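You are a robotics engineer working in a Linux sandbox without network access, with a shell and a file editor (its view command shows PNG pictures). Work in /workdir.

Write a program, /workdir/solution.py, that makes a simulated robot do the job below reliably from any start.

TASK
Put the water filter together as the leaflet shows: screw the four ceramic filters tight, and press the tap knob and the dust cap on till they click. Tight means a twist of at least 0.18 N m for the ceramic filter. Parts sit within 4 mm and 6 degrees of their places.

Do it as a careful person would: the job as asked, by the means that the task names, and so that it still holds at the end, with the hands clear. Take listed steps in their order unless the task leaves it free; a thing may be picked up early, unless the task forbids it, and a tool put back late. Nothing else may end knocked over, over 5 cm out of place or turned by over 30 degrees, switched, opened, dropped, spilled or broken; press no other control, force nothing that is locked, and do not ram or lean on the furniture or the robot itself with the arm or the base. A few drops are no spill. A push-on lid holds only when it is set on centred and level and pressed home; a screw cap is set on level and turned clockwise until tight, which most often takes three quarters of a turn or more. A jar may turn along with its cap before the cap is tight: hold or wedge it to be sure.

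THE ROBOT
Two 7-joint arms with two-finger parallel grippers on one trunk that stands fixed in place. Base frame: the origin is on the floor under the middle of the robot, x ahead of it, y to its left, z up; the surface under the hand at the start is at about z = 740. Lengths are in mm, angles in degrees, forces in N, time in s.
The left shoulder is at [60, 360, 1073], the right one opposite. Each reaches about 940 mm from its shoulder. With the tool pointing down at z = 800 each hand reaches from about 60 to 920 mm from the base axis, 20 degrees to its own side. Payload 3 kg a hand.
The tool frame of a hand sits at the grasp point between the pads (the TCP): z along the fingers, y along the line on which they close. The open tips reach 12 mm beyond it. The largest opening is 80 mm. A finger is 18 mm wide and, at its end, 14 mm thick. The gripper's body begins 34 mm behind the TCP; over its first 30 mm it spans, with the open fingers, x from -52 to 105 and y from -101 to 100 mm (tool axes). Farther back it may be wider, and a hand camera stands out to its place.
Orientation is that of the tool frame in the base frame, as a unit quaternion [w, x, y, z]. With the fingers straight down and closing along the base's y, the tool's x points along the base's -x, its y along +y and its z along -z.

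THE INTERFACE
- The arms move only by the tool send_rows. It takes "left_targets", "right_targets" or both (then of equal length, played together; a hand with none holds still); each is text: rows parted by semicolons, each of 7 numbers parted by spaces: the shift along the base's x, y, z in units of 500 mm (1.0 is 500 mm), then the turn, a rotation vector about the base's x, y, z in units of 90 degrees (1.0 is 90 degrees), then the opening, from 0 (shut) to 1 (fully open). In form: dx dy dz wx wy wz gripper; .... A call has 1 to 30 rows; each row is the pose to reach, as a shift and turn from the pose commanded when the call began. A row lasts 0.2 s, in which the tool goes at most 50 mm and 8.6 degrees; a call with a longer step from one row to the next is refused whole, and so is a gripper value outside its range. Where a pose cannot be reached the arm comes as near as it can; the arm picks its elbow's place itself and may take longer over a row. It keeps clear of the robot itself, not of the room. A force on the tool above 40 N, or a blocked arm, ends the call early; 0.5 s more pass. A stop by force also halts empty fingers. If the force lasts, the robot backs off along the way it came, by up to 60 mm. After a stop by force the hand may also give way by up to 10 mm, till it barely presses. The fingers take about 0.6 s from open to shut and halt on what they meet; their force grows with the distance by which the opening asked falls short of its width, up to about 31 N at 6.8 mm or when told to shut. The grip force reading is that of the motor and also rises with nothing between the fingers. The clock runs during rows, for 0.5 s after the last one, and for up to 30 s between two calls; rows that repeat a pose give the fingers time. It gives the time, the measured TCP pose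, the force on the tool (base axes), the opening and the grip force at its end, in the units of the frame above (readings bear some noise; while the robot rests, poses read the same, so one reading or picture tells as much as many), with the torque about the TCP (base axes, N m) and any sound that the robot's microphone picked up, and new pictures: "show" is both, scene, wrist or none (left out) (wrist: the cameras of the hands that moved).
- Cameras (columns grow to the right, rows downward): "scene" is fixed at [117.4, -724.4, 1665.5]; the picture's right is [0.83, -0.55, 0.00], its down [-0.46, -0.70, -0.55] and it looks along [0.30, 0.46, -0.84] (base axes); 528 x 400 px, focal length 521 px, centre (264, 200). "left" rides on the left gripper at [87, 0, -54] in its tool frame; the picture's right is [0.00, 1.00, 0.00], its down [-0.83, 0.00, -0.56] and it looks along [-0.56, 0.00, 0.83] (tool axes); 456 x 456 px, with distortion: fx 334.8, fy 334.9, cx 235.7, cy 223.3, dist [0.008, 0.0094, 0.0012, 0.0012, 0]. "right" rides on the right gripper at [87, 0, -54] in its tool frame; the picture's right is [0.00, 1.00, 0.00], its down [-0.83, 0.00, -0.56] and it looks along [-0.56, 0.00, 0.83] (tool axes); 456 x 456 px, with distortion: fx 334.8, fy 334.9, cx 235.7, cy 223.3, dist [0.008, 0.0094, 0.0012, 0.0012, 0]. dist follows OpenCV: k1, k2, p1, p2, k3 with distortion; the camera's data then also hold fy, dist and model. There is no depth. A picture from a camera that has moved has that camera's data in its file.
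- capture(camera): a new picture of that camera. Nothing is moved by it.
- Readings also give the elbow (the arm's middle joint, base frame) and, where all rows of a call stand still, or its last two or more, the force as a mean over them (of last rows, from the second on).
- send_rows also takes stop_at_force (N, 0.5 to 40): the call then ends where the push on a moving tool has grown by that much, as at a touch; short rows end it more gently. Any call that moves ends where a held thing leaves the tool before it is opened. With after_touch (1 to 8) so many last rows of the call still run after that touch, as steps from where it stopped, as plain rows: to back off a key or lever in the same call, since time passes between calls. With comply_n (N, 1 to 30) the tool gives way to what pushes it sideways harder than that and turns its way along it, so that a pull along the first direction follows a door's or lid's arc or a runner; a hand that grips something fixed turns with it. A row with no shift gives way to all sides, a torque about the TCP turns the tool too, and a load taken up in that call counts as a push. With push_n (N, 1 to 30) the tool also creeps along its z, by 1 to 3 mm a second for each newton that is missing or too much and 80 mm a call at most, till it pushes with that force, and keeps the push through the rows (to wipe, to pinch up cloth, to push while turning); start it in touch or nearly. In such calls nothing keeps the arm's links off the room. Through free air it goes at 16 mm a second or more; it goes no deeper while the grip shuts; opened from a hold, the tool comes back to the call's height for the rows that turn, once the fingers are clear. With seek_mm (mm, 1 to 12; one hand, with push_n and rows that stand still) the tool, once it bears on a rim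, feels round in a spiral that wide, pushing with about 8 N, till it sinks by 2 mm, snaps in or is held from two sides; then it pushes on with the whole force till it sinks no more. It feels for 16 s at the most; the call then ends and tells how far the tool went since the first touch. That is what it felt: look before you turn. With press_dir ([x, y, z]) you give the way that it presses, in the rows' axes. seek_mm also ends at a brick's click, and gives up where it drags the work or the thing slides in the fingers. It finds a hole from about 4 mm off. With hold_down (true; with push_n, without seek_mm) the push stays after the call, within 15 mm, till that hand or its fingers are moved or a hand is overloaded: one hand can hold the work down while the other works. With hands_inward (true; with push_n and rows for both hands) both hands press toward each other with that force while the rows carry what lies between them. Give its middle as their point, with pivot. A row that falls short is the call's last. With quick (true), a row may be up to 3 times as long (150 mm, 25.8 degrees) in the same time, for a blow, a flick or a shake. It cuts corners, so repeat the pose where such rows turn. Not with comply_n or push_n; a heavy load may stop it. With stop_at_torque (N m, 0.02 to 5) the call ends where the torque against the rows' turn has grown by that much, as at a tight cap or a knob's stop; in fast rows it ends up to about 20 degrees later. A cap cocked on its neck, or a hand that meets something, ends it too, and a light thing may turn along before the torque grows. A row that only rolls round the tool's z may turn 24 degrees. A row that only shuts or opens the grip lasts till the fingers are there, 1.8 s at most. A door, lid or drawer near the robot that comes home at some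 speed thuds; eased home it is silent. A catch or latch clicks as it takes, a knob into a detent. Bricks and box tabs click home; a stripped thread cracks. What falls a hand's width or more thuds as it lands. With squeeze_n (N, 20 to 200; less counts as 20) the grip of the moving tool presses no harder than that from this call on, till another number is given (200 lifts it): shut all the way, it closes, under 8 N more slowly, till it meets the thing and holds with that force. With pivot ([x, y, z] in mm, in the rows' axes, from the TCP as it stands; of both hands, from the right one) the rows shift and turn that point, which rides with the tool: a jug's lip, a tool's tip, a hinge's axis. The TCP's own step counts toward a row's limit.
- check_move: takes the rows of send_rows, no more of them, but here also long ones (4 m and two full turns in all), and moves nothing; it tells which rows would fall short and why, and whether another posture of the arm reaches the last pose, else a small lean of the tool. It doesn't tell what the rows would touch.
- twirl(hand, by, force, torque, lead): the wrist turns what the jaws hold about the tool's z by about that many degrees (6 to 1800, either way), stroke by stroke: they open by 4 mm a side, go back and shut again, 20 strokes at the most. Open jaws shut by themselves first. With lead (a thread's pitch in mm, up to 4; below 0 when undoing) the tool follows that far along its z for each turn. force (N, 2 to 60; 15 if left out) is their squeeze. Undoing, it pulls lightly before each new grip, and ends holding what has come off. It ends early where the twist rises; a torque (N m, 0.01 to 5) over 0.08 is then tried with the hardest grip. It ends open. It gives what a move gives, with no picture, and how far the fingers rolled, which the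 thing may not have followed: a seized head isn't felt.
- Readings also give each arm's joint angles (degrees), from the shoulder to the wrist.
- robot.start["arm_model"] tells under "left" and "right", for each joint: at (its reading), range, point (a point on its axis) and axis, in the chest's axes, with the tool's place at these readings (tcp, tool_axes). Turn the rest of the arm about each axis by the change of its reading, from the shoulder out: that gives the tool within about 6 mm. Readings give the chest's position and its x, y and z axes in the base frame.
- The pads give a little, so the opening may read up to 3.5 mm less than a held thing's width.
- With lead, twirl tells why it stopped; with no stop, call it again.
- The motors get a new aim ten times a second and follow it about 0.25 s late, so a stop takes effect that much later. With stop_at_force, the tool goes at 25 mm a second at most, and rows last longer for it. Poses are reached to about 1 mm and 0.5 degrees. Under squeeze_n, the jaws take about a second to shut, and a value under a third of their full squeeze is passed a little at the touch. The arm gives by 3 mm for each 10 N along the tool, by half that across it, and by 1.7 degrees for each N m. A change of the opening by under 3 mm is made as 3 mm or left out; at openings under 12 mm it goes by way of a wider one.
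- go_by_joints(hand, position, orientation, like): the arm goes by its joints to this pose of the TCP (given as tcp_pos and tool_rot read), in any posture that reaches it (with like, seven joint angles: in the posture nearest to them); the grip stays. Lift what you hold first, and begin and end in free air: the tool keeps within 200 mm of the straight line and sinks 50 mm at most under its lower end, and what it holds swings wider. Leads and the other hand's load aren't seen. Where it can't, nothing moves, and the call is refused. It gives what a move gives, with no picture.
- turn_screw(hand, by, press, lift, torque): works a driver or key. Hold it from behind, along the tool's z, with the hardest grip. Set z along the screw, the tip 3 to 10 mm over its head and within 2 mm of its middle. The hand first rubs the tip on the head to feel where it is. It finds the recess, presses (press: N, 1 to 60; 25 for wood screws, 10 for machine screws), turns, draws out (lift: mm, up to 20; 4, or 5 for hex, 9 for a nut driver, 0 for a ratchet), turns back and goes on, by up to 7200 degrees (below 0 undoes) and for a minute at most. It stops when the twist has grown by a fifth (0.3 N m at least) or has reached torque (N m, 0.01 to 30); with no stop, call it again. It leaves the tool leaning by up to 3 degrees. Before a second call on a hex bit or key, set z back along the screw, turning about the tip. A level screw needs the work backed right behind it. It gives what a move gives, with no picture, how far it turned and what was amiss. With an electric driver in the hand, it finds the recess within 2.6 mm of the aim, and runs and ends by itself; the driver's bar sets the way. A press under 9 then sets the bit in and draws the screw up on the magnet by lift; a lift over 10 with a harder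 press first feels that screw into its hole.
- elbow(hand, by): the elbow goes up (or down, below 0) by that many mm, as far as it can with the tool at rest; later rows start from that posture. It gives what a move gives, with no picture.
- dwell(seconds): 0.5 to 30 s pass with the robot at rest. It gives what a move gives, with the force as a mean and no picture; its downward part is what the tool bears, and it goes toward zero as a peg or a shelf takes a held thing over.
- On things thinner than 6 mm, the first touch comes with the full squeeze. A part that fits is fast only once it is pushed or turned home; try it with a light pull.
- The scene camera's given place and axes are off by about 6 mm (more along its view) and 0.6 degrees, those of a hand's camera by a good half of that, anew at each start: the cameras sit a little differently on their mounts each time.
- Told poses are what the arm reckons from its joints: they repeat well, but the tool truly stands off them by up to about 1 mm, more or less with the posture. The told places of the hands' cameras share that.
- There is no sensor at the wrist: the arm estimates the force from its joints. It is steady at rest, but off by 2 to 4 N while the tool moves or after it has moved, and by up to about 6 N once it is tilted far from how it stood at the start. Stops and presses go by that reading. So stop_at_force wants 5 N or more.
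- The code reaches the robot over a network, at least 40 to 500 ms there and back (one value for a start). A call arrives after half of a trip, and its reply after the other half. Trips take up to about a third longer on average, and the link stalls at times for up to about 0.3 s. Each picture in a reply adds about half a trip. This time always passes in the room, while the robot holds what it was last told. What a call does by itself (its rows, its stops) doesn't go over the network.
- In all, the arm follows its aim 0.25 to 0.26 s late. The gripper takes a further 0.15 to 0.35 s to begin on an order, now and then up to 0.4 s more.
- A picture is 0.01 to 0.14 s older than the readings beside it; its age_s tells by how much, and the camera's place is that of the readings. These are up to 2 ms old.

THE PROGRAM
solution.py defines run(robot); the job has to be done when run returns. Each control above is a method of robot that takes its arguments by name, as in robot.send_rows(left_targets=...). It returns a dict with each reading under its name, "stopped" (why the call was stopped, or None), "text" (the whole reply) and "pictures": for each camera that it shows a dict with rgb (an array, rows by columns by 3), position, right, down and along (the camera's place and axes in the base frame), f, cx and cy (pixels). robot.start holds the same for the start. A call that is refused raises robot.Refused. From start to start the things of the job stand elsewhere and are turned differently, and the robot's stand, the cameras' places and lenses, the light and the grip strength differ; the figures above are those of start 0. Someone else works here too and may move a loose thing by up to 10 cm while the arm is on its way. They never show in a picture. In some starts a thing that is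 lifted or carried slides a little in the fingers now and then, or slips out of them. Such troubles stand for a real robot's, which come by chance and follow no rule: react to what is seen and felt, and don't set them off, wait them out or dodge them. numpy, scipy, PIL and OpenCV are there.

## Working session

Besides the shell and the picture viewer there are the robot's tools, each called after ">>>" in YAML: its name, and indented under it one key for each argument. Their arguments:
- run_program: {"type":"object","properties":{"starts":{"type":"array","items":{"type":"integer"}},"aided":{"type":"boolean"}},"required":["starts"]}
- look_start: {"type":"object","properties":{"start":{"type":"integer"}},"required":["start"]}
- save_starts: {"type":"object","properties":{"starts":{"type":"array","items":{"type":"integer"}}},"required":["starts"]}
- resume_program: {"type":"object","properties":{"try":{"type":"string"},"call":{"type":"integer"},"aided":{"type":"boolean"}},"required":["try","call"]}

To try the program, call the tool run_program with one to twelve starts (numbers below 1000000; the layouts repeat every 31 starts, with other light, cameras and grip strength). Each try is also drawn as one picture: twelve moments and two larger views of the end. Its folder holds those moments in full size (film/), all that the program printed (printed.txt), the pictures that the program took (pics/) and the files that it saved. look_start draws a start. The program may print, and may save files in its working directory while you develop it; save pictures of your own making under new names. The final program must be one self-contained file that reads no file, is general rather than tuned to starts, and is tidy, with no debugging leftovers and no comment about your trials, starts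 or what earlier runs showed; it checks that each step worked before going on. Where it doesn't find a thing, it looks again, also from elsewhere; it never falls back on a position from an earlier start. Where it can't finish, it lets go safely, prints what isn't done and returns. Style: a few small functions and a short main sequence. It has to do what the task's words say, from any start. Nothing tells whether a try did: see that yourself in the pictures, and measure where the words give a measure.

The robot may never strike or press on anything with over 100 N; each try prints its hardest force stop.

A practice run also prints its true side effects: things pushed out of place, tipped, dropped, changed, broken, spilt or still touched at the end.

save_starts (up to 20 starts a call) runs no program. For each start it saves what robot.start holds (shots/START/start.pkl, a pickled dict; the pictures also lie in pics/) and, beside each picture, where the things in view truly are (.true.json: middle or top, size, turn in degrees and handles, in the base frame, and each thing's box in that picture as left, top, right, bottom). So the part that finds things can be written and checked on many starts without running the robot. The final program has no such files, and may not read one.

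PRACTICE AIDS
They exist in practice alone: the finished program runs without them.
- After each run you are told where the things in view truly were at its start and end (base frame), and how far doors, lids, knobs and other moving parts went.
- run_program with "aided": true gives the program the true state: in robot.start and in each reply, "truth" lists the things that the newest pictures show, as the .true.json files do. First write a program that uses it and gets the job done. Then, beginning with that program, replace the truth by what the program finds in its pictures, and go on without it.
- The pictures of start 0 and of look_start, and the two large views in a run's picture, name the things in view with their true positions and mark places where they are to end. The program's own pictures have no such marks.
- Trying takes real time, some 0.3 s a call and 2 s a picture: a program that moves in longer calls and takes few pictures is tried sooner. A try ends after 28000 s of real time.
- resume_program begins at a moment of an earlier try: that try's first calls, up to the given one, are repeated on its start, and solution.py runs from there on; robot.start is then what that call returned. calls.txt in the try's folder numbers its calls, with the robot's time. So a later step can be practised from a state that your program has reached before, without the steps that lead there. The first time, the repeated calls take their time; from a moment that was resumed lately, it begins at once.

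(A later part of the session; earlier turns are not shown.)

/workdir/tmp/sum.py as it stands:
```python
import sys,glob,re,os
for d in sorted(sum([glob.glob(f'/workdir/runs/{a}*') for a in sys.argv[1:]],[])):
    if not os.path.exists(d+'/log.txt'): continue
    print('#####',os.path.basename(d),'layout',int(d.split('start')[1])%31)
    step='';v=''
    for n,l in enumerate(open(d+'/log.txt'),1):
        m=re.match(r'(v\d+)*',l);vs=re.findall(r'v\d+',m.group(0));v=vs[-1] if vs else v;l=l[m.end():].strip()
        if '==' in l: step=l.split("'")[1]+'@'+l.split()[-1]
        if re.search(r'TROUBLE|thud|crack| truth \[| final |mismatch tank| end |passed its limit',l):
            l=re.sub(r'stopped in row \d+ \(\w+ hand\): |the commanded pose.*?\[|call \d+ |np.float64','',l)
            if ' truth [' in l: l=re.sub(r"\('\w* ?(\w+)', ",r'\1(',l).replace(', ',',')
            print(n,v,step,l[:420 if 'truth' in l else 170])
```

>>> run_program:
  starts: [127,128,129,130,135,137]
  aided: true

```text
start 127: the program ran to its end; ended at 1678 s after 811 calls; force stops 0; side effects: none; picture: runs/031_start127/film.png
truly, at the start (base frame, mm): steel filter tank middle [572.0, 20.0, 819.0], turned -90.0 degrees; black cartridge middle [416.0, 42.0, 789.0], turned 162.0 degrees; beige cartridge middle [415.0, -475.0, 780.0], turned -58.0 degrees; blue filter plate middle [645.0, 197.0, 769.0], turned -95.0 degrees; red rubber washer middle [348.0, -398.0, 752.0], turned 80.0 degrees; red rubber washer middle [601.0, -367.0, 753.0], turned 133.0 degrees; red rubber washer middle [532.0, -502.0, 744.0], turned 39.0 degrees; red rubber washer middle [513.0, -421.0, 753.0], turned -136.0 degrees; clear upper tank middle [662.0, 423.0, 798.0],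 turned -17.0 degrees; blue filter lid middle [419.0, 303.0, 762.0], turned 162.0 degrees; white filler cup middle [360.0, 141.0, 762.0], turned 56.0 degrees; yellow felt plug middle [458.0, 590.0, 757.0], turned 87.0 degrees; red tap knob middle [653.0, -167.0, 762.0], turned 25.0 degrees; ceramic filter middle [452.0, -248.0, 767.0], turned 163.0 degrees; ceramic filter middle [513.0, -265.0, 767.0], turned 89.0 degrees; ceramic filter middle [611.0, -302.0, 767.0], turned 123.0 degrees
truly, at the end (base frame, mm): steel filter tank middle [571.0, 22.0, 819.0], turned -96.0 degrees; blue filter plate middle [589.0, 19.0, 902.0], turned -97.0 degrees; red rubber washer middle [615.0, -14.0, 897.0], turned -38.0 degrees; red rubber washer middle [555.0, -8.0, 897.0], turned -145.0 degrees; red rubber washer middle [623.0, 45.0, 897.0], turned 93.0 degrees; clear upper tank middle [589.0, 20.0, 942.0], turned -83.0 degrees; blue filter lid middle [589.0, 19.0, 997.0], turned 141.0 degrees; white filler cup middle [589.0, 19.0, 1010.0], turned -26.0 degrees; yellow felt plug middle [590.0, 20.0, 1018.0], turned 18.0 degrees; red tap knob middle [491.0, 31.0, 831.0], turned -158.0 degrees; ceramic filter middle [556.0, -7.0, 941.0], turned -71.0 degrees; ceramic filter middle [563.0, 52.0, 941.0], turned -144.0 degrees; ceramic filter middle [622.0, 46.0, 941.0], turned -148.0 degrees; ceramic filter middle [616.0, -14.0, 941.0], turned -87.0 degrees; black dust cap middle [589.0, 19.0, 1034.0], turned 49.0 degrees; green painted board middle [530.0, 21.0, 744.0], turned -90.0 degrees
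Trouble: the filter is not where it was
The water filter is put together.

start 128: the program ran to its end; ended at 842 s after 418 calls; force stops 0; side effects: wf mineral is still touched; picture: runs/031_start128/film.png
truly, at the start (base frame, mm): steel filter tank middle [472.0, 20.0, 819.0], turned -90.0 degrees; black cartridge middle [512.0, -505.0, 760.0], turned -180.0 degrees; beige cartridge middle [273.0, -323.0, 789.0], turned 63.0 degrees; blue filter plate middle [602.0, 252.0, 769.0], turned 129.0 degrees; red rubber washer middle [480.0, -177.0, 753.0], turned 16.0 degrees; red rubber washer middle [282.0, -513.0, 744.0], turned 69.0 degrees; red rubber washer middle [369.0, -100.0, 753.0], turned 1.0 degrees; red rubber washer middle [412.0, -413.0, 753.0], turned -44.0 degrees; clear upper tank middle [433.0, 502.0, 796.0], turned -107.0 degrees; blue filter lid middle [342.0, 310.0, 762.0], turned -90.0 degrees; white filler cup middle [252.0, 179.0, 762.0], turned -2.0 degrees; yellow felt plug middle [276.0, 426.0, 766.0], turned -57.0 degrees; red tap knob middle [573.0, -140.0, 762.0], turned 56.0 degrees; ceramic filter middle [511.0, -101.0, 768.0], turned 8.0 degrees; ceramic filter middle [253.0, -116.0, 767.0], turned 11.0 degrees; ceramic filter middle [418.0, -229.0, 768.0], turned 30.0 degrees
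truly, at the end (base frame, mm): steel filter tank middle [473.0, 20.0, 819.0], turned -90.0 degrees; black cartridge middle [512.0, -505.0, 760.0], turned -180.0 degrees; beige cartridge middle [184.0, -304.0, 742.0], turned 79.0 degrees; blue filter plate middle [602.0, 252.0, 769.0], turned 129.0 degrees; red rubber washer middle [480.0, -177.0, 753.0], turned 16.0 degrees; red rubber washer middle [282.0, -513.0, 744.0], turned 69.0 degrees; red rubber washer middle [369.0, -100.0, 753.0], turned 1.0 degrees; red rubber washer middle [412.0, -413.0, 753.0], turned -44.0 degrees; clear upper tank middle [433.0, 502.0, 796.0], turned -107.0 degrees; blue filter lid middle [342.0, 310.0, 762.0], turned -90.0 degrees; white filler cup middle [252.0, 179.0, 762.0], turned -2.0 degrees; yellow felt plug middle [276.0, 426.0, 766.0], turned -57.0 degrees; red tap knob middle [392.0, 20.0, 831.0], turned 177.0 degrees; ceramic filter middle [511.0, -101.0, 768.0], turned 8.0 degrees; ceramic filter middle [253.0, -116.0, 767.0], turned 11.0 degrees; ceramic filter middle [418.0, -229.0, 768.0], turned 30.0 degrees
Trouble: the beige slipped
Trouble: the beige slipped
Trouble: the beige is not where it was
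Trouble: the beige is not where it was
Trouble: the beige is not where it was
Trouble: the beige is not where it was
Trouble: the beige is not where it was
Trouble: the beige is not where it was
Not done: the step 'mount' kept failing; beige not mounted; black not mounted; plate not mounted; washer not mounted; washer not mounted; washer not mounted; washer not mounted; filter not mounted; filter not mounted; filter not mounted; filter not mounted; clear not mounted; lid not mounted; cup not mounted; plug not mounted; cap not mounted

start 129: the program ran to its end; ended at 1668 s after 839 calls; force stops 0; side effects: none; picture: runs/031_start129/film.png
truly, at the start (base frame, mm): steel filter tank middle [472.0, 20.0, 819.0], turned -90.0 degrees; black cartridge middle [267.0, 84.0, 789.0], turned 35.0 degrees; beige cartridge middle [316.0, -120.0, 789.0], turned -176.0 degrees; blue filter plate middle [628.0, 207.0, 768.0], turned -96.0 degrees; red rubber washer middle [401.0, -327.0, 753.0], turned 100.0 degrees; red rubber washer middle [445.0, -156.0, 753.0], turned 170.0 degrees; red rubber washer middle [289.0, -208.0, 753.0], turned -139.0 degrees; red rubber washer middle [571.0, -286.0, 753.0], turned -133.0 degrees; clear upper tank middle [584.0, 388.0, 798.0], turned 179.0 degrees; blue filter lid middle [342.0, 310.0, 762.0], turned -90.0 degrees; white filler cup middle [320.0, 2.0, 762.0], turned 5.0 degrees; yellow felt plug middle [270.0, 569.0, 757.0], turned 1.0 degrees; red tap knob middle [559.0, -338.0, 762.0], turned -27.0 degrees; ceramic filter middle [581.0, -448.0, 766.0], turned -153.0 degrees; ceramic filter middle [323.0, -331.0, 768.0], turned -90.0 degrees; ceramic filter middle [441.0, -460.0, 758.0],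 turned 109.0 degrees
truly, at the end (base frame, mm): steel filter tank middle [471.0, 21.0, 819.0], turned -93.0 degrees; blue filter plate middle [490.0, 18.0, 902.0], turned 175.0 degrees; red rubber washer middle [517.0, -15.0, 897.0], turned -175.0 degrees; red rubber washer middle [457.0, -9.0, 897.0], turned -158.0 degrees; red rubber washer middle [522.0, 47.0, 897.0], turned -106.0 degrees; clear upper tank middle [490.0, 19.0, 942.0], turned 97.0 degrees; blue filter lid middle [489.0, 18.0, 997.0], turned -125.0 degrees; white filler cup middle [489.0, 18.0, 1010.0], turned -16.0 degrees; yellow felt plug middle [488.0, 19.0, 1018.0], turned -171.0 degrees; red tap knob middle [391.0, 25.0, 831.0], turned 143.0 degrees; ceramic filter middle [517.0, -14.0, 941.0], turned -125.0 degrees; ceramic filter middle [458.0, -9.0, 941.0], turned 134.0 degrees; ceramic filter middle [522.0, 46.0, 941.0], turned -136.0 degrees; ceramic filter middle [462.0, 51.0, 941.0], turned -174.0 degrees; black dust cap middle [489.0, 18.0, 1034.0], turned -1.0 degrees; green painted board middle [430.0, 21.0, 744.0], turned -90.0 degrees
Trouble: the knob is not where it was
Trouble: the filter slipped
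The water filter is put together.

start 130: the program ran to its end; ended at 1806 s after 845 calls; force stops 1, the hardest at 40 N; side effects: none; picture: runs/031_start130/film.png
truly, at the start (base frame, mm): steel filter tank middle [473.0, 70.0, 819.0], turned -90.0 degrees; black cartridge middle [300.0, -110.0, 789.0], turned 93.0 degrees; beige cartridge middle [381.0, -451.0, 760.0], turned -178.0 degrees; blue filter plate middle [518.0, 260.0, 769.0], turned -90.0 degrees; red rubber washer middle [421.0, -134.0, 753.0], turned 87.0 degrees; red rubber washer middle [474.0, -480.0, 744.0], turned -81.0 degrees; red rubber washer middle [257.0, -289.0, 753.0], turned 134.0 degrees; red rubber washer middle [289.0, -207.0, 753.0], turned -33.0 degrees; clear upper tank middle [581.0, 471.0, 797.0], turned 117.0 degrees; blue filter lid middle [342.0, 360.0, 762.0], turned -90.0 degrees; yellow felt plug middle [345.0, 481.0, 766.0], turned 37.0 degrees; red tap knob middle [530.0, -350.0, 762.0], turned 48.0 degrees; ceramic filter middle [413.0, -49.0, 767.0], turned -75.0 degrees; ceramic filter middle [577.0, -251.0, 767.0], turned -170.0 degrees; ceramic filter middle [495.0, -267.0, 767.0], turned -116.0 degrees; ceramic filter middle [586.0, -328.0, 767.0], turned 106.0 degrees
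truly, at the end (base frame, mm): steel filter tank middle [476.0, 68.0, 819.0], turned -92.0 degrees; blue filter plate middle [495.0, 67.0, 902.0], turned -92.0 degrees; red rubber washer middle [465.0, 97.0, 897.0], turned 130.0 degrees; red rubber washer middle [525.0, 96.0, 897.0], turned -8.0 degrees; red rubber washer middle [523.0, 36.0, 897.0], turned 175.0 degrees; red rubber washer middle [463.0, 38.0, 897.0], turned -51.0 degrees; clear upper tank middle [495.0, 67.0, 942.0], turned 85.0 degrees; blue filter lid middle [496.0, 67.0, 997.0], turned -121.0 degrees; white filler cup middle [495.0, 66.0, 1010.0], turned -78.0 degrees; red tap knob middle [396.0, 70.0, 831.0], turned 164.0 degrees; ceramic filter middle [526.0, 96.0, 941.0], turned -90.0 degrees; ceramic filter middle [464.0, 38.0, 941.0], turned -139.0 degrees; ceramic filter middle [466.0, 98.0, 941.0], turned -123.0 degrees; ceramic filter middle [524.0, 36.0, 941.0], turned 70.0 degrees; black dust cap middle [495.0, 66.0, 1034.0], turned 118.0 degrees; green painted board middle [431.0, 70.0, 744.0], turned -90.0 degrees
Trouble: the left arm finds no free way
The water filter is put together.

start 135: the program ran to its end; ended at 2042 s after 996 calls; force stops 0; side effects: none; picture: runs/031_start135/film.png
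truly, at the start (base frame, mm): steel filter tank middle [473.0, -80.0, 819.0], turned -90.0 degrees; black cartridge middle [275.0, -349.0, 789.0], turned -111.0 degrees; beige cartridge middle [321.0, -112.0, 789.0], turned -127.0 degrees; blue filter plate middle [518.0, 110.0, 769.0], turned -90.0 degrees; red rubber washer middle [296.0, -1.0, 753.0], turned -138.0 degrees; red rubber washer middle [281.0, -499.0, 753.0], turned 108.0 degrees; red rubber washer middle [547.0, -397.0, 753.0], turned -5.0 degrees; red rubber washer middle [486.0, -462.0, 753.0], turned -94.0 degrees; clear upper tank middle [571.0, 329.0, 797.0], turned 97.0 degrees; blue filter lid middle [342.0, 210.0, 762.0], turned -90.0 degrees; white filler cup middle [275.0, 64.0, 762.0], turned 95.0 degrees; yellow felt plug middle [383.0, 352.0, 766.0], turned -86.0 degrees; red tap knob middle [351.0, -243.0, 762.0], turned -127.0 degrees; ceramic filter middle [552.0, -204.0, 767.0], turned 167.0 degrees; ceramic filter middle [388.0, -342.0, 767.0], turned 108.0 degrees; ceramic filter middle [360.0, -591.0, 758.0], turned -172.0 degrees
truly, at the end (base frame, mm): steel filter tank middle [472.0, -76.0, 819.0], turned -92.0 degrees; blue filter plate middle [490.0, -77.0, 902.0], turned 177.0 degrees; red rubber washer middle [458.0, -105.0, 897.0], turned 127.0 degrees; red rubber washer middle [518.0, -108.0, 897.0], turned 36.0 degrees; clear upper tank middle [489.0, -77.0, 942.0], turned 4.0 degrees; blue filter lid middle [490.0, -78.0, 997.0], turned -168.0 degrees; white filler cup middle [490.0, -78.0, 1010.0], turned 33.0 degrees; yellow felt plug middle [490.0, -79.0, 1018.0], turned -126.0 degrees; red tap knob middle [392.0, -72.0, 831.0], turned 153.0 degrees;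 ceramic filter middle [458.0, -106.0, 941.0], turned -29.0 degrees; ceramic filter middle [518.0, -109.0, 941.0], turned -79.0 degrees; ceramic filter middle [461.0, -46.0, 941.0], turned -134.0 degrees; ceramic filter middle [521.0, -49.0, 941.0], turned -116.0 degrees; black dust cap middle [490.0, -78.0, 1034.0], turned 73.0 degrees; green painted board middle [430.0, -80.0, 744.0], turned -90.0 degrees
Trouble: the right arm finds no free way
Trouble: the black slipped
Trouble: the plate slipped
Trouble: the washer is not where it was
Trouble: the fingers did not get hold of the washer
Trouble: the filter slipped
Trouble: the fingers did not get hold of the plug
The water filter is put together.

start 137: the program ran to its end; ended at 1632 s after 867 calls; force stops 1, the hardest at 40 N; side effects: none; picture: runs/031_start137/film.png
truly, at the start (base frame, mm): steel filter tank middle [522.0, 120.0, 819.0], turned -90.0 degrees; black cartridge middle [336.0, 62.0, 789.0], turned -89.0 degrees; beige cartridge middle [316.0, 4.0, 789.0], turned 4.0 degrees; blue filter plate middle [645.0, 386.0, 769.0], turned 100.0 degrees; red rubber washer middle [626.0, -206.0, 753.0], turned 139.0 degrees; red rubber washer middle [315.0, -153.0, 753.0], turned -118.0 degrees; red rubber washer middle [568.0, -21.0, 753.0], turned 156.0 degrees; red rubber washer middle [354.0, -396.0, 744.0], turned -129.0 degrees; clear upper tank middle [576.0, 603.0, 796.0], turned -75.0 degrees; blue filter lid middle [383.0, 427.0, 762.0], turned 92.0 degrees; white filler cup middle [383.0, 204.0, 762.0], turned -163.0 degrees; yellow felt plug middle [329.0, 572.0, 766.0], turned -18.0 degrees; red tap knob middle [387.0, 71.0, 762.0], turned -77.0 degrees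; ceramic filter middle [426.0, -54.0, 767.0], turned -159.0 degrees; ceramic filter middle [525.0, -125.0, 767.0], turned -107.0 degrees; ceramic filter middle [477.0, -304.0, 767.0], turned 108.0 degrees
truly, at the end (base frame, mm): steel filter tank middle [521.0, 122.0, 819.0], turned -91.0 degrees; blue filter plate middle [539.0, 123.0, 902.0], turned 89.0 degrees; red rubber washer middle [570.0, 152.0, 897.0], turned 80.0 degrees; red rubber washer middle [508.0, 94.0, 897.0], turned -75.0 degrees; red rubber washer middle [509.0, 154.0, 897.0], turned -169.0 degrees; red rubber washer middle [570.0, 92.0, 897.0], turned -112.0 degrees; clear upper tank middle [539.0, 123.0, 942.0], turned -122.0 degrees; blue filter lid middle [538.0, 122.0, 997.0], turned 46.0 degrees; white filler cup middle [539.0, 121.0, 1010.0], turned -164.0 degrees; yellow felt plug middle [538.0, 122.0, 1018.0], turned -101.0 degrees; red tap knob middle [440.0, 124.0, 831.0], turned 176.0 degrees; ceramic filter middle [569.0, 93.0, 941.0], turned 68.0 degrees; ceramic filter middle [510.0, 153.0, 941.0], turned -98.0 degrees; ceramic filter middle [570.0, 153.0, 941.0], turned 44.0 degrees; ceramic filter middle [509.0, 93.0, 941.0], turned -155.0 degrees; black dust cap middle [539.0, 121.0, 1034.0], turned -84.0 degrees
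Trouble: the filter slipped
The water filter is put together.
```

```bash
cd /workdir; python tmp/sum.py 031
```

```text
##### 031_start127 layout 3
209 v102 filter@448 191 TROUBLE the filter is not where it was
299 v141 clear@669 247 truth [tank(570,22,819,-96,0),e(592,51,839,156,0),e(584,-12,839,-4,0),plate(589,19,902,-97,0),tank(589,20,942,-83,0),(' tap knob',490,31,831,-158,0),filter(556,-7,941,-71,0),filter(563,52,941,-144,0),filter(622,45,941,-148,0)]
360 v171 cap@773 262 truth [tank(571,22,819,-96,0),e(592,51,839,156,0),e(584,-11,839,-4,0),plate(589,19,902,-97,0),tank(589,20,942,-83,0),lid(589,19,997,141,0),cup(589,19,1010,-26,0),plug(590,20,1018,18,0),(' tap knob',491,31,831,-158,0),filter(556,-7,941,-71,0),filter(563,52,941,-144,0),filter(622,46,941,-148,0)]
363 v174 centre@802 266 mismatch tank 0.74 [-1.5  0.1 -0.7 -0.  -0.   0.2]
364 v174 centre@802 266 final [('lter tank', 571, 22, 819, -96), ('ter plate', 589, 19, 902, -97), ('pper tank', 589, 20, 942, -83), ('ilter lid', 589, 19, 997, 141), ('iller cup', 589, 19, 
365 v174 centre@802 266 end 811
##### 031_start128 layout 4
32 v29 beige@86 124 TROUBLE the beige slipped
40 v35 beige@116 140 TROUBLE the beige slipped
46 v50 beige@166 174 TROUBLE the beige is not where it was
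52 v65 beige@212 200 TROUBLE the beige is not where it was
58 v80 beige@260 227 TROUBLE the beige is not where it was
64 v95 beige@307 256 TROUBLE the beige is not where it was
70 v110 beige@359 283 TROUBLE the beige is not where it was
76 v125 beige@405 308 TROUBLE the beige is not where it was
77 v125 beige@405 308 end 416
##### 031_start129 layout 5
12 v23 knob@52 123 TROUBLE the knob is not where it was
227 v114 filter@458 215 TROUBLE the filter slipped
317 v153 clear@695 270 truth [tank(471,20,819,-93,0),e(490,52,839,47,0),e(487,-11,839,-180,0),plate(490,18,902,175,0),tank(490,19,942,97,0),(' tap knob',391,25,831,143,0),filter(517,-14,941,-125,0),filter(457,-9,941,134,0),filter(522,46,941,-136,0)]
379 v183 cap@800 291 truth [tank(471,21,819,-93,0),e(490,52,839,47,0),e(487,-11,839,-180,0),plate(490,18,902,175,0),tank(490,19,942,97,0),lid(489,18,997,-125,0),cup(489,18,1010,-16,0),plug(488,19,1018,-171,0),(' tap knob',391,25,831,143,0),filter(517,-14,941,-125,0),filter(458,-9,941,134,0),filter(522,46,941,-136,0)]
382 v186 centre@829 294 mismatch tank 0.63 [ 0.1  1.4 -0.5  0.  -0.   0.4]
383 v186 centre@829 294 final [('lter tank', 471, 21, 819, -93), ('ter plate', 490, 18, 902, 175), ('pper tank', 490, 19, 942, 97), ('ilter lid', 489, 18, 997, -125), ('iller cup', 489, 18, 
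384 v186 centre@829 294 end 838
##### 031_start130 layout 6
137 v74 washer@258 150 TROUBLE the left arm finds no free way
328 v146 clear@681 235 truth [tank(476,68,819,-92,0),e(495,99,839,107,0),e(492,35,839,168,0),plate(495,67,902,-92,0),tank(495,67,942,85,0),(' tap knob',396,70,831,164,0),filter(526,96,941,-90,0),filter(464,38,941,-139,0),filter(466,98,941,-123,0),filter(524,36,941,70,0)]
334 v150 lid@708 238   send_rows {} | the force on the tool passed its limit at 40 N (the readings are  [] [-1.2, 0.4, -0.3] [344.4 361.1 774.2]
390 v176 cap@786 253 truth [tank(476,68,819,-92,0),e(495,99,839,107,0),e(492,35,839,168,0),plate(495,67,902,-92,0),tank(495,67,942,85,0),lid(497,67,997,-121,0),cup(497,67,1010,-78,0),plug(497,67,1018,-86,0),(' tap knob',396,70,831,164,0),filter(526,96,941,-90,0),filter(464,38,941,-139,0),filter(466,98,941,-123,0)]
393 v179 centre@810 256 mismatch tank 0.7 [-2.4  0.1 -1.   0.   0.   0.3]
396 v183 centre@810 260 mismatch tank 0.7 [-0.6  0.8 -1.   0.   0.   0.3]
397 v183 centre@810 260 final [('lter tank', 476, 68, 819, -92), ('ter plate', 495, 67, 902, -92), ('pper tank', 495, 67, 942, 85), ('ilter lid', 496, 67, 997, -121), ('iller cup', 495, 66, 
398 v183 centre@810 260 end 837
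##### 031_start135 layout 11
15 v19 knob@52 112 TROUBLE the right arm finds no free way
57 v41 black@152 143 TROUBLE the black slipped
85 v57 plate@203 166 TROUBLE the plate slipped
106 v72 washer@263 183 TROUBLE the washer is not where it was
161 v99 washer@357 212 TROUBLE the fingers did not get hold of the washer
285 v145 filter@656 267 TROUBLE the filter slipped
351 v177 clear@805 310 truth [tank(472,-76,819,-92,0),e(491,-44,839,-66,0),e(488,-108,839,-144,0),plate(490,-78,902,177,0),tank(489,-77,942,4,0),(' tap knob',392,-73,831,153,0),filter(458,-106,941,-29,0),filter(518,-109,941,-79,0),filter(461,-46,941,-134,0)]
388 v195 plug@886 321 TROUBLE the fingers did not get hold of the plug
419 v213 cap@936 334 truth [tank(472,-76,819,-92,0),e(491,-44,839,-66,0),e(488,-107,839,-144,0),plate(490,-77,902,177,0),tank(489,-77,942,4,0),lid(489,-77,997,-168,0),cup(488,-77,1010,33,0),plug(487,-78,1018,-126,0),(' tap knob',392,-72,831,153,0),filter(458,-106,941,-29,0),filter(518,-109,941,-79,0),filter(461,-46,941,-134,0)]
422 v216 centre@961 338 mismatch tank 0.69 [ 2.  -1.  -1.   0.  -0.   0.5]
425 v220 centre@961 342 mismatch tank 0.69 [ 0.   0.3 -1.3  0.  -0.   0.4]
426 v220 centre@961 342 final [('lter tank', 472, -76, 819, -92), ('ter plate', 490, -77, 902, 177), ('pper tank', 489, -77, 942, 4), ('ilter lid', 490, -78, 997, -168), ('iller cup', 490, -
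427 v220 centre@961 342 end 987
##### 031_start137 layout 13
109 v64 washer@217 161   send_rows {} | the force on the tool passed its limit at 40 N (the readings are [] [-0.6, 0.5, 3.1] [569.5 150.3 904. ]
209 v104 filter@404 195 TROUBLE the filter slipped
324 v150 clear@705 258 truth [tank(521,122,819,-91,0),e(539,154,839,-76,0),e(536,90,839,15,0),plate(539,123,902,89,0),tank(540,123,942,-122,0),(' tap knob',440,123,831,176,0),filter(569,92,941,68,0),filter(510,153,941,-98,0),filter(570,152,941,44,0)]
385 v180 cap@811 277 truth [tank(521,122,819,-91,0),e(539,154,839,-76,0),e(537,90,839,15,0),plate(539,123,902,89,0),tank(539,123,942,-122,0),lid(538,123,997,46,0),cup(537,123,1010,-165,0),plug(537,125,1018,-101,0),(' tap knob',440,124,831,176,0),filter(569,93,941,68,0),filter(510,153,941,-98,0),filter(570,153,941,44,0)]
388 v183 centre@840 280 mismatch tank 0.74 [ 1.4 -2.1 -1.6  0.  -0.   0.2]
391 v187 centre@840 284 mismatch tank 0.74 [ 0.1  0.1 -1.3  0.  -0.   0.2]
392 v187 centre@840 284 final [('lter tank', 521, 122, 819, -91), ('ter plate', 539, 123, 902, 89), ('pper tank', 539, 123, 942, -122), ('ilter lid', 538, 122, 997, 46), ('iller cup', 539, 1
393 v187 centre@840 284 end 866
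```

View /workdir/runs/031_start128/film.png

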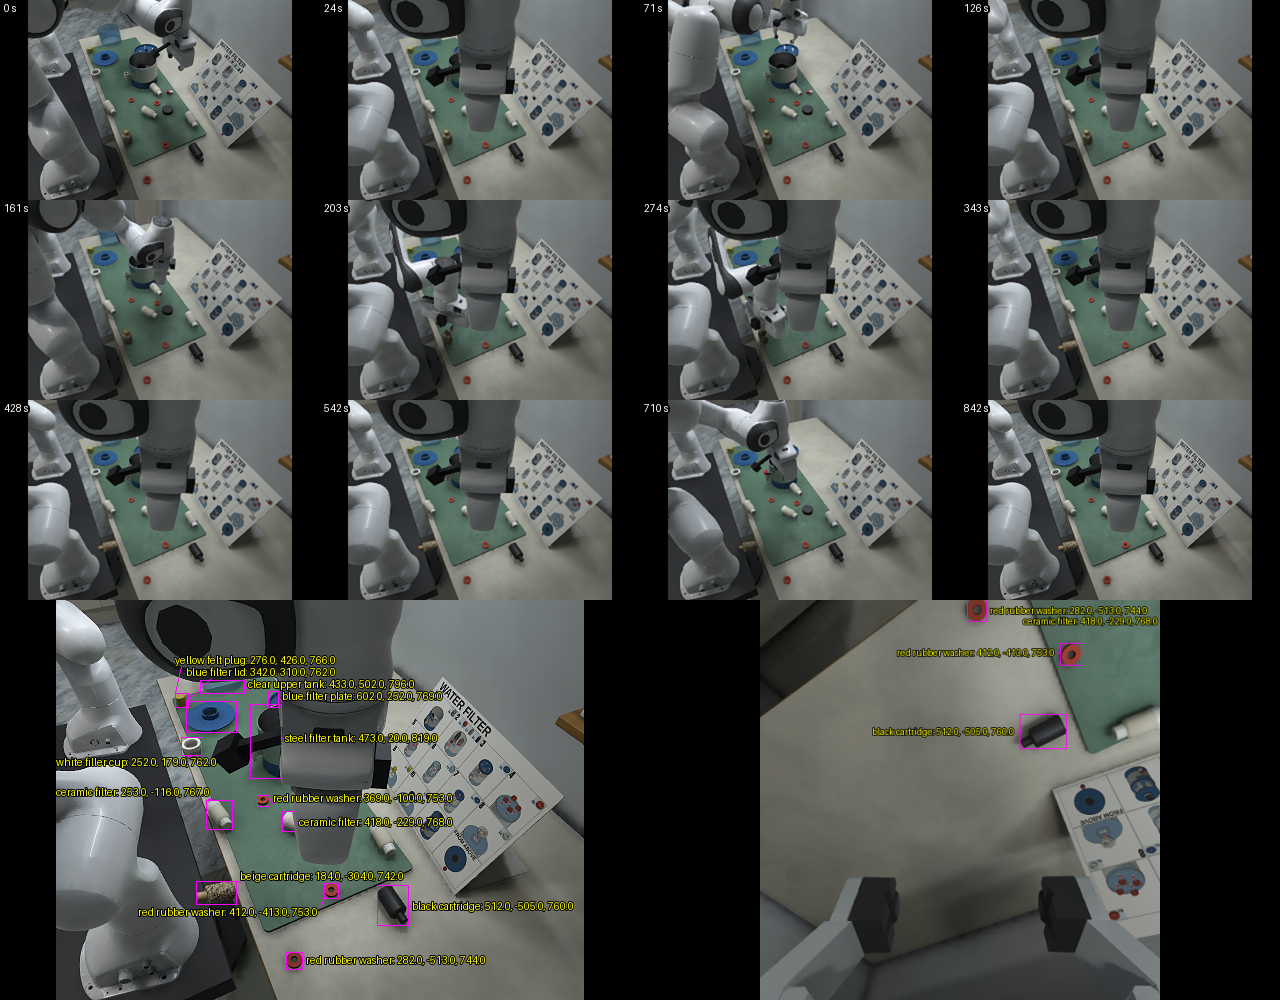

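```bash
cd /workdir; sed -n 18,52p runs/031_start128/log.txt | cut -c1-260; cat src/h_moves.py
```

```text
v26 116 grasp knob 0.68 [-0.1 -0.   0.   0.   0.   0. ] opening 24.4
 116      truth-est [0.5 0.5 1.3] tilt 0 0
 116   call 83 send_rows {'stop_at_force': 10} | stopped in row 14 (right hand): the force on the tool changed by as much as was asked; the comm [] [-3.2, -2.0, -1.8] [385.5  23.  841.8]
 116 down [-0.2  0.5  2.5  0.1 -0.  -0.1] -1.8
 116   call 84 send_rows {'stop_at_force': 26} | stopped in row 12 (right hand): the force on the tool changed by as much as was asked; the comm ['heard: snap'] [-4.1, -1.2, -1.5] [385.3  22.8 840.7]
 116 == ('beige', 'tank', (0, 32, 50)) wall 394 call 86
 119 plan beige [ 273. -324.  789.] 4.74 3.38 left 12.0 [ 43.  40.  31.  94. -12.  47. -58.]
v27 122 look beige 0.66 0.66 [-1.4  1.4 -0.7 -1.   1.3 -0. ]
v28 123 look beige 0.63 0.63 [-0.9 -0.6  0.1 -0.6  0.6  0. ]
 123 gripped 17.3 18 [ 0.4  0.  -0.7]
v29 123 grasp beige 0.6 [-0.3 -0.   0.1  0.  -0.2  0. ] opening 17.3
 123      truth-est [ 1.6 -0.   0.7] tilt 0 3
 123 put 0.96 True [490. -13. 798.] [  26.   14.   13.  112.    5.   63. -141.]
 124   REFUSED go_by_joints [41.0, 36.0, 36.0, 91.0, -9.0, 52.0, -58.0] -> [41.0, 36.0, 36.0, 91.0, -9.0, 52.0, -58.0] [273.0, -321.0, 977.0] the beige slipped
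 124 TROUBLE the beige slipped
v30v31v32v33 128 base tank 0.74 [-0.6 -0.2  0.  -0.   0.   0. ]
 136 == ('beige', 'tank', (0, 32, 50)) wall 447 call 116
 138 plan beige [ 259. -312.  789.] 5.6 3.95 left 12.0 [ 49.  39.  25.  91.  -4.  52. -86.]
v34 140 look beige 0.66 0.66 [-1.5  1.4 -0.   0.2 -0.  -0. ]
v35 140 look beige 0.66 0.64 [-0.6  0.3  0.6 -0.7  2.4 -0. ]
 140 gripped 17.3 18 [ 0.3  0.  -0.3]
 140   REFUSED send_rows [48.0, 44.0, 27.0, 91.0, -5.0, 49.0, -85.0] -> 0 0 the beige slipped
 140 TROUBLE the beige slipped
v36v37v38v39 144 base tank 0.74 [-0.1  0.4  0.   0.   0.   0. ]
v40v41v42v43v44v45v46v47v48v49 162 base tank 0.56 [ 0.8 -0.5 -0.6 -0.  -0.   0.1]
 170 == ('beige', 'tank', (0, 32, 50)) wall 545 call 166
 172 plan beige [ 193. -303.  760.] 37.44 19.96 right 116.0 [-88.  48.  92. 166. -53.  71.  63.]
v50 174 look beige 0.31 0.31 [-1.9 -1.7  0.   0.   0.  -1.6]
 174 TROUBLE the beige is not where it was
v51v52v53v54 177 base tank 0.7 [-0.2 -0.   0.3 -0.   0.   0.1]
v55v56v57v58v59v60v61v62v63v64 190 base tank 0.46 [ 0.9  0.8 -2.  -0.  -0.  -0.2]
 197 == ('beige', 'tank', (0, 32, 50)) wall 632 call 212
 199 plan beige [ 210. -302.  782.] 18.25 11.88 left 36.0 [  41.   34.   26.  108.   39.   41. -119.]
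v65 200 look beige 0.19 0.19 [-1.2  3.7 -2.   6.2 -0.1 -0. ]
 200 TROUBLE the beige is not where it was

# ---------------------------------------------------------------- planning a pick and a put

# The height on a part's axis at which the fingers take it, and its width there.
FROM_TOP = {"black": (76, 18), "beige": (76, 18), "plate": (31, 13.8), "washer": (13, 29.8), "filter": (76, 25.6),
            "clear": (86, 3.1), "lid": (24.8, 54), "cup": (27, 54), "plug": (36.5, 33), "cap": (14.5, 54)}
FROM_SIDE = {"knob": (28, 25.6), "filter": (38, 37.4), "black": (38, 39.8), "beige": (38, 39.8), "plug": (22, 33)}
# For lying parts in tight spots: by one end, or with the fingers turned by 90 degrees, by both ends.
AWKWARD = {"knob": [(17, 34, 90)], "plug": [(17.5, 35, 90)], "filter": [(72, 25.6, 0), (12, 37.6, 0)],
           "black": [(72, 18, 0), (12, 39.8, 0)], "beige": [(72, 18, 0), (12, 39.8, 0)]}
Plan = collections.namedtuple("Plan", "cost arm part way grip width opening look q")
Put = collections.namedtuple("Put", "cost target hover q final")

# A seat lies at an offset from an earlier part. A part hovers over it so high, and is clear of it down to the entry height.
Seat = collections.namedtuple("Seat", "kind base offset hover entry")
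SEATS = [Seat("knob", "tank", (*TAP, 64), 45, 26),
         *[Seat(kind, "tank", (*SOCKETS[kind], 50), 110, 26) for kind in ("beige", "black")],
         Seat("plate", "tank", (0, 0, 133), 45, 14),
         *[Seat("washer", "plate", (*stud, 11), 55, 27) for stud in STUDS],
         *[Seat("filter", "plate", (*stud, 19), 90, 20) for stud in STUDS],
         Seat("clear", "plate", (0, 0, 11), 110, 18),
         Seat("lid", "clear", (0, 0, 91), 45, 14),
         Seat("cup", "lid", (0, 0, 13), 45, 20),
         Seat("plug", "cup", (0, 0, 4), 50, 29),
         Seat("cap", "cup", (0, 0, 27), 45, 20)]


def backed(T, distance):
    return T @ pose([0, 0, -distance])


def spun(T, step):
    """T turned about its own z in steps of so many degrees."""
    return np.array([T @ pose(rotation=turn(Z, yaw)) for yaw in range(0, 360, step)])


def grips(part):
    """Ways to hold the part, each as (the tool's pose in the part's frame, the width between the fingers, a cost)."""
    if part.kind in FROM_TOP and part.axis[2] > 0.6:
        height, width = FROM_TOP[part.kind]
        sides, slants = (-73.3, 73.3) if part.kind == "clear" else (0,), (0,) if part.kind == "filter" else (0, -12, 12, -24, 24, -36, 36)
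        return [(backed(pose([0, y, height - 9], turn(Y, slant) @ DOWN), 9 + back), width, back + abs(slant) / 8)
                for y in sides for slant in slants for back in (0, 2)]
    if part.kind in FROM_SIDE and part.axis[2] > -0.6:
        height, width = FROM_SIDE[part.kind]
        ways = [(height, width, 0, slant, back, 0) for slant in (-72, -64, -56, 48, 56, 64, 72, 90) for back in (0, 4, 7)]
        ways += [(*hold, slant, 2, 4) for hold in [(height, width, 0), *AWKWARD[part.kind]]
                 for slant in ((-90, 90) if hold[2] else (-116, -90, -64, 64, 90, 116))]
        return [(backed(pose([0, 0, height], turn(Y, slant) @ DOWN @ turn(Z, spin)), back), width, back / 4 + cost)
                for height, width, spin, slant, back, cost in ways]
    return []


def hand_costs(arm, goals, opening, part=None, way=(0, 15, 40, 70)):
    """How crowded the open hand is at these tool poses and on its way there along its fingers."""
    balls = np.concatenate([placed(backed(goals, distance), hand_spheres(opening)) for distance in way], axis=1)
    scene, finger = arm.scene, np.tile(np.arange(balls.shape[1] // len(way)) < 2 * len(FINGER), len(way))
    sure = gaps(balls, scene.ground + scene.stack + [part] * bool(part))
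    unsure = gaps(balls, [thing for thing in scene.loose + scene.fixtures if thing is not part] + arm.columns)
    return (crowding(sure[:, finger].min(1), -1, 2.5) / 2 + crowding(unsure[:, finger].min(1), 0.5, 10)
            + crowding(np.minimum(sure, unsure)[:, ~finger].min(1), 3, 20))


def pick_plans(arm, part):
    """For each way to hold the part, the best plan for this arm to take it; the cheapest first."""
    plans, best = [], {}
    rolls = range(0, 360, 15) if part.axis[2] > 0.6 else (0, 180, -12, 12, 168, 192, -24, 24, 156, 204)
    turns = np.array([pose(rotation=turn(Z, heading(part.T[2, :2]) + roll)) for roll in rolls])
    for way, (grip, width, cost) in enumerate(grips(part)):
        goals, openings = part.T @ turns @ grip, np.minimum(width + np.array([22, 14, 8]), 80)
        costs = np.array([hand_costs(arm, goals, opening, part) + extra for opening, extra in zip(openings, (0, 0.5, 2.5))])
        costs += cost + 12 * goals[:, 2, 1] ** 2
        plans += [Plan(total + extra, arm, part, way, tool, width, opening, look, None) for look, extra in ((90, 0), (45, 3))
                  for total, tool, opening in zip(costs.min(0), turns @ grip, openings[costs.argmin(0)]) if np.isfinite(total)]
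    if plans:
        costs, postures = arm.rate(np.array([part.T @ plan.grip for plan in plans]), np.array([backed(part.T @ plan.grip, plan.look) for plan in plans]),
                                   np.array([plan.cost for plan in plans]))
        for i in np.argsort(costs)[:np.isfinite(costs).sum()]:
            best.setdefault(plans[i].way, plans[i]._replace(cost=costs[i], q=postures[i]))
    return list(best.values())


def named(scene, kind):
    return next(part for part in scene.stack if part.kind == kind)


def place_of(scene, seat):
    return named(scene, seat.base).T @ pose(seat.offset)


def free_spots(arm, part):
    """Points on the mat with room for the part around them, each with a cost. Every second time that a part
    is set down, it is rather handed over to the other arm."""
    scene, places, spots = arm.scene, np.insert(grid(20).reshape(-1, 2), 2, MAT, axis=1), []
    wanted = 520, arm.sign * (-130 if part.detours % 2 else 230)
    room = gaps(np.insert(places + 5 * Z, 3, part.shape.radius, axis=1), scene.things(part))
    inside = (scene.mat.half[:2] - np.abs(carry(inverse(scene.mat.T), places)[:, :2])).min(1) > part.shape.radius + 25
    costs = np.where(inside, crowding(room, 15, 90) + np.linalg.norm(places[:, :2] - wanted, axis=1) / 150, np.inf)
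    while len(spots) < 5 and np.isfinite(costs.min()):
        spots.append((places[costs.argmin()], costs.min()))
        costs[np.linalg.norm(places - spots[-1][0], axis=1) < 70] = np.inf
    return spots


def destinations(arm, part, grip, seat):
    """Groups of poses that a part held like this could be given: the seat, standing on the mat, or lying on it.
    Each group is (poses, their costs, the height to hover at, whether this is the seat)."""
    if seat and (part.kind != "filter" or angle(grip[:3, 2], -Z) < 8):
        yield spun(place_of(arm.scene, seat), 90 if part.kind == "plate" else 15), 0, seat.hover, True
    spots, lying = free_spots(arm, part), turn(Y, 90) @ turn(Z, -heading(grip[:3, 2]))
    for rotation, detour, possible in ((np.eye(3), 8 * (part.axis[2] > 0.6), part.kind != "knob"), (lying, 14, part.kind in FROM_SIDE)):
        if possible and spots:
            poses = [resting(part.kind, turn(Z, yaw) @ rotation, place) for place, _ in spots for yaw in range(0, 360, 30)]
            yield np.array(poses), np.repeat([cost + detour * (1 + part.detours) for _, cost in spots], 12), 50, False


def put_plan(arm, part, grip, width, seat, limit=np.inf):
    """The best place for a part that is held like this, if there is one that costs less than the limit."""
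    best = Put(limit, None, None, None, False)
    for targets, costs, hover, final in destinations(arm, part, grip, seat):
        if np.min(costs) + 1 < best.cost:
            goals = targets @ grip
            costs = costs + np.maximum(hand_costs(arm, pose(1.5 * Z) @ goals, width + 9),
                                       hand_costs(arm, pose(hover / 2 * Z) @ goals, width, way=(0,)))
            costs, postures = arm.rate(goals, pose(hover * Z) @ goals, np.where(costs < best.cost, costs, np.inf))
            if costs.min() < best.cost:
                best = Put(costs.min(), targets[costs.argmin()], hover, postures[costs.argmin()], final)
    return best if best.hover else None


def choose(arms, parts, seat):
    """The plan, if any, to pick one of the parts and bring it nearer to the seat, or just away, at the least cost."""
    least, best = np.inf, None
    for part, arm in sorted(itertools.product(parts, arms), key=lambda pair: -pair[1].sign * pair[0].middle[1] - 2000 * (pair[0].axis[2] > 0.6)):
        for plan in pick_plans(arm, part):
            if plan.cost + 2 < least and (put := put_plan(arm, part, plan.grip, plan.width, seat, least - plan.cost)):
                least, best = plan.cost + put.cost, plan
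        if least < 8 and not arm.scene.mishaps:
            break
    if best: log("plan", best.part.kind, best.part.middle.round(), least, best.cost, best.arm.side, angle(best.grip[:3, 2], -Z), best.q.round())
    return best


def blockers(arms, parts, seat):
    """The loose parts that are in the way of the best grip on one of these."""
    scene = arms[0].scene
    loose, scene.loose = scene.loose, parts
    plan, scene.loose = choose(arms, parts, seat), loose
    if not plan:
        return []
    balls = placed(np.array([backed(plan.part.T @ plan.grip, distance) for distance in (0, 30, 70)]), hand_spheres(plan.opening))
    return [part for part in loose if part is not plan.part and gaps(balls, [part]).min() < 5]


def shoves(arm, part):
    """Ways to push the part into the open with the shut fingers, a lying one only lengthwise: the tool's poses
    at the start and at the end, and the costs."""
    scene, skin, ways = arm.scene, carry(part.T, part.shape.skin), []
    hands = [turn(Z, yaw) @ turn(Y, slant) @ DOWN for yaw in range(0, 360, 15) for slant in range(-45, 46, 15)]
    for yaw in range(0, 360, 45) if abs(part.axis[2]) > 0.6 else heading(part.axis) + np.array([0, 180]):
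        ahead = turn(Z, yaw) @ X
        behind = part.middle + ahead * (((skin - part.middle) @ ahead).min() - 22)
        tip = np.r_[behind[:2], skin[:, 2].min() + min(np.ptp(skin[:, 2]) / 2 + 2, 16)]
        starts = np.array([backed(pose(tip, hand), 9) for hand in hands])
        costs = hand_costs(arm, starts, 0, part)
        scene.loose.remove(part)
        for distance in range(25, 126, 25):
            ends, room = pose(distance * ahead) @ starts, gaps(np.insert(skin + distance * ahead, 3, 0, axis=1), scene.stack + scene.fixtures).min()
            costs = np.maximum(costs, hand_costs(arm, ends, 0, way=(0,)) + crowding(room, -3, 5))
            astray = max(scene.mat.distance(part.middle + distance * ahead - 20 * Z), 0)
            ways.append((starts, ends, costs + crowding(room, 5, 60) + astray / 3 + 1500 / distance))
        scene.loose.append(part)
    return map(np.concatenate, zip(*ways))
```

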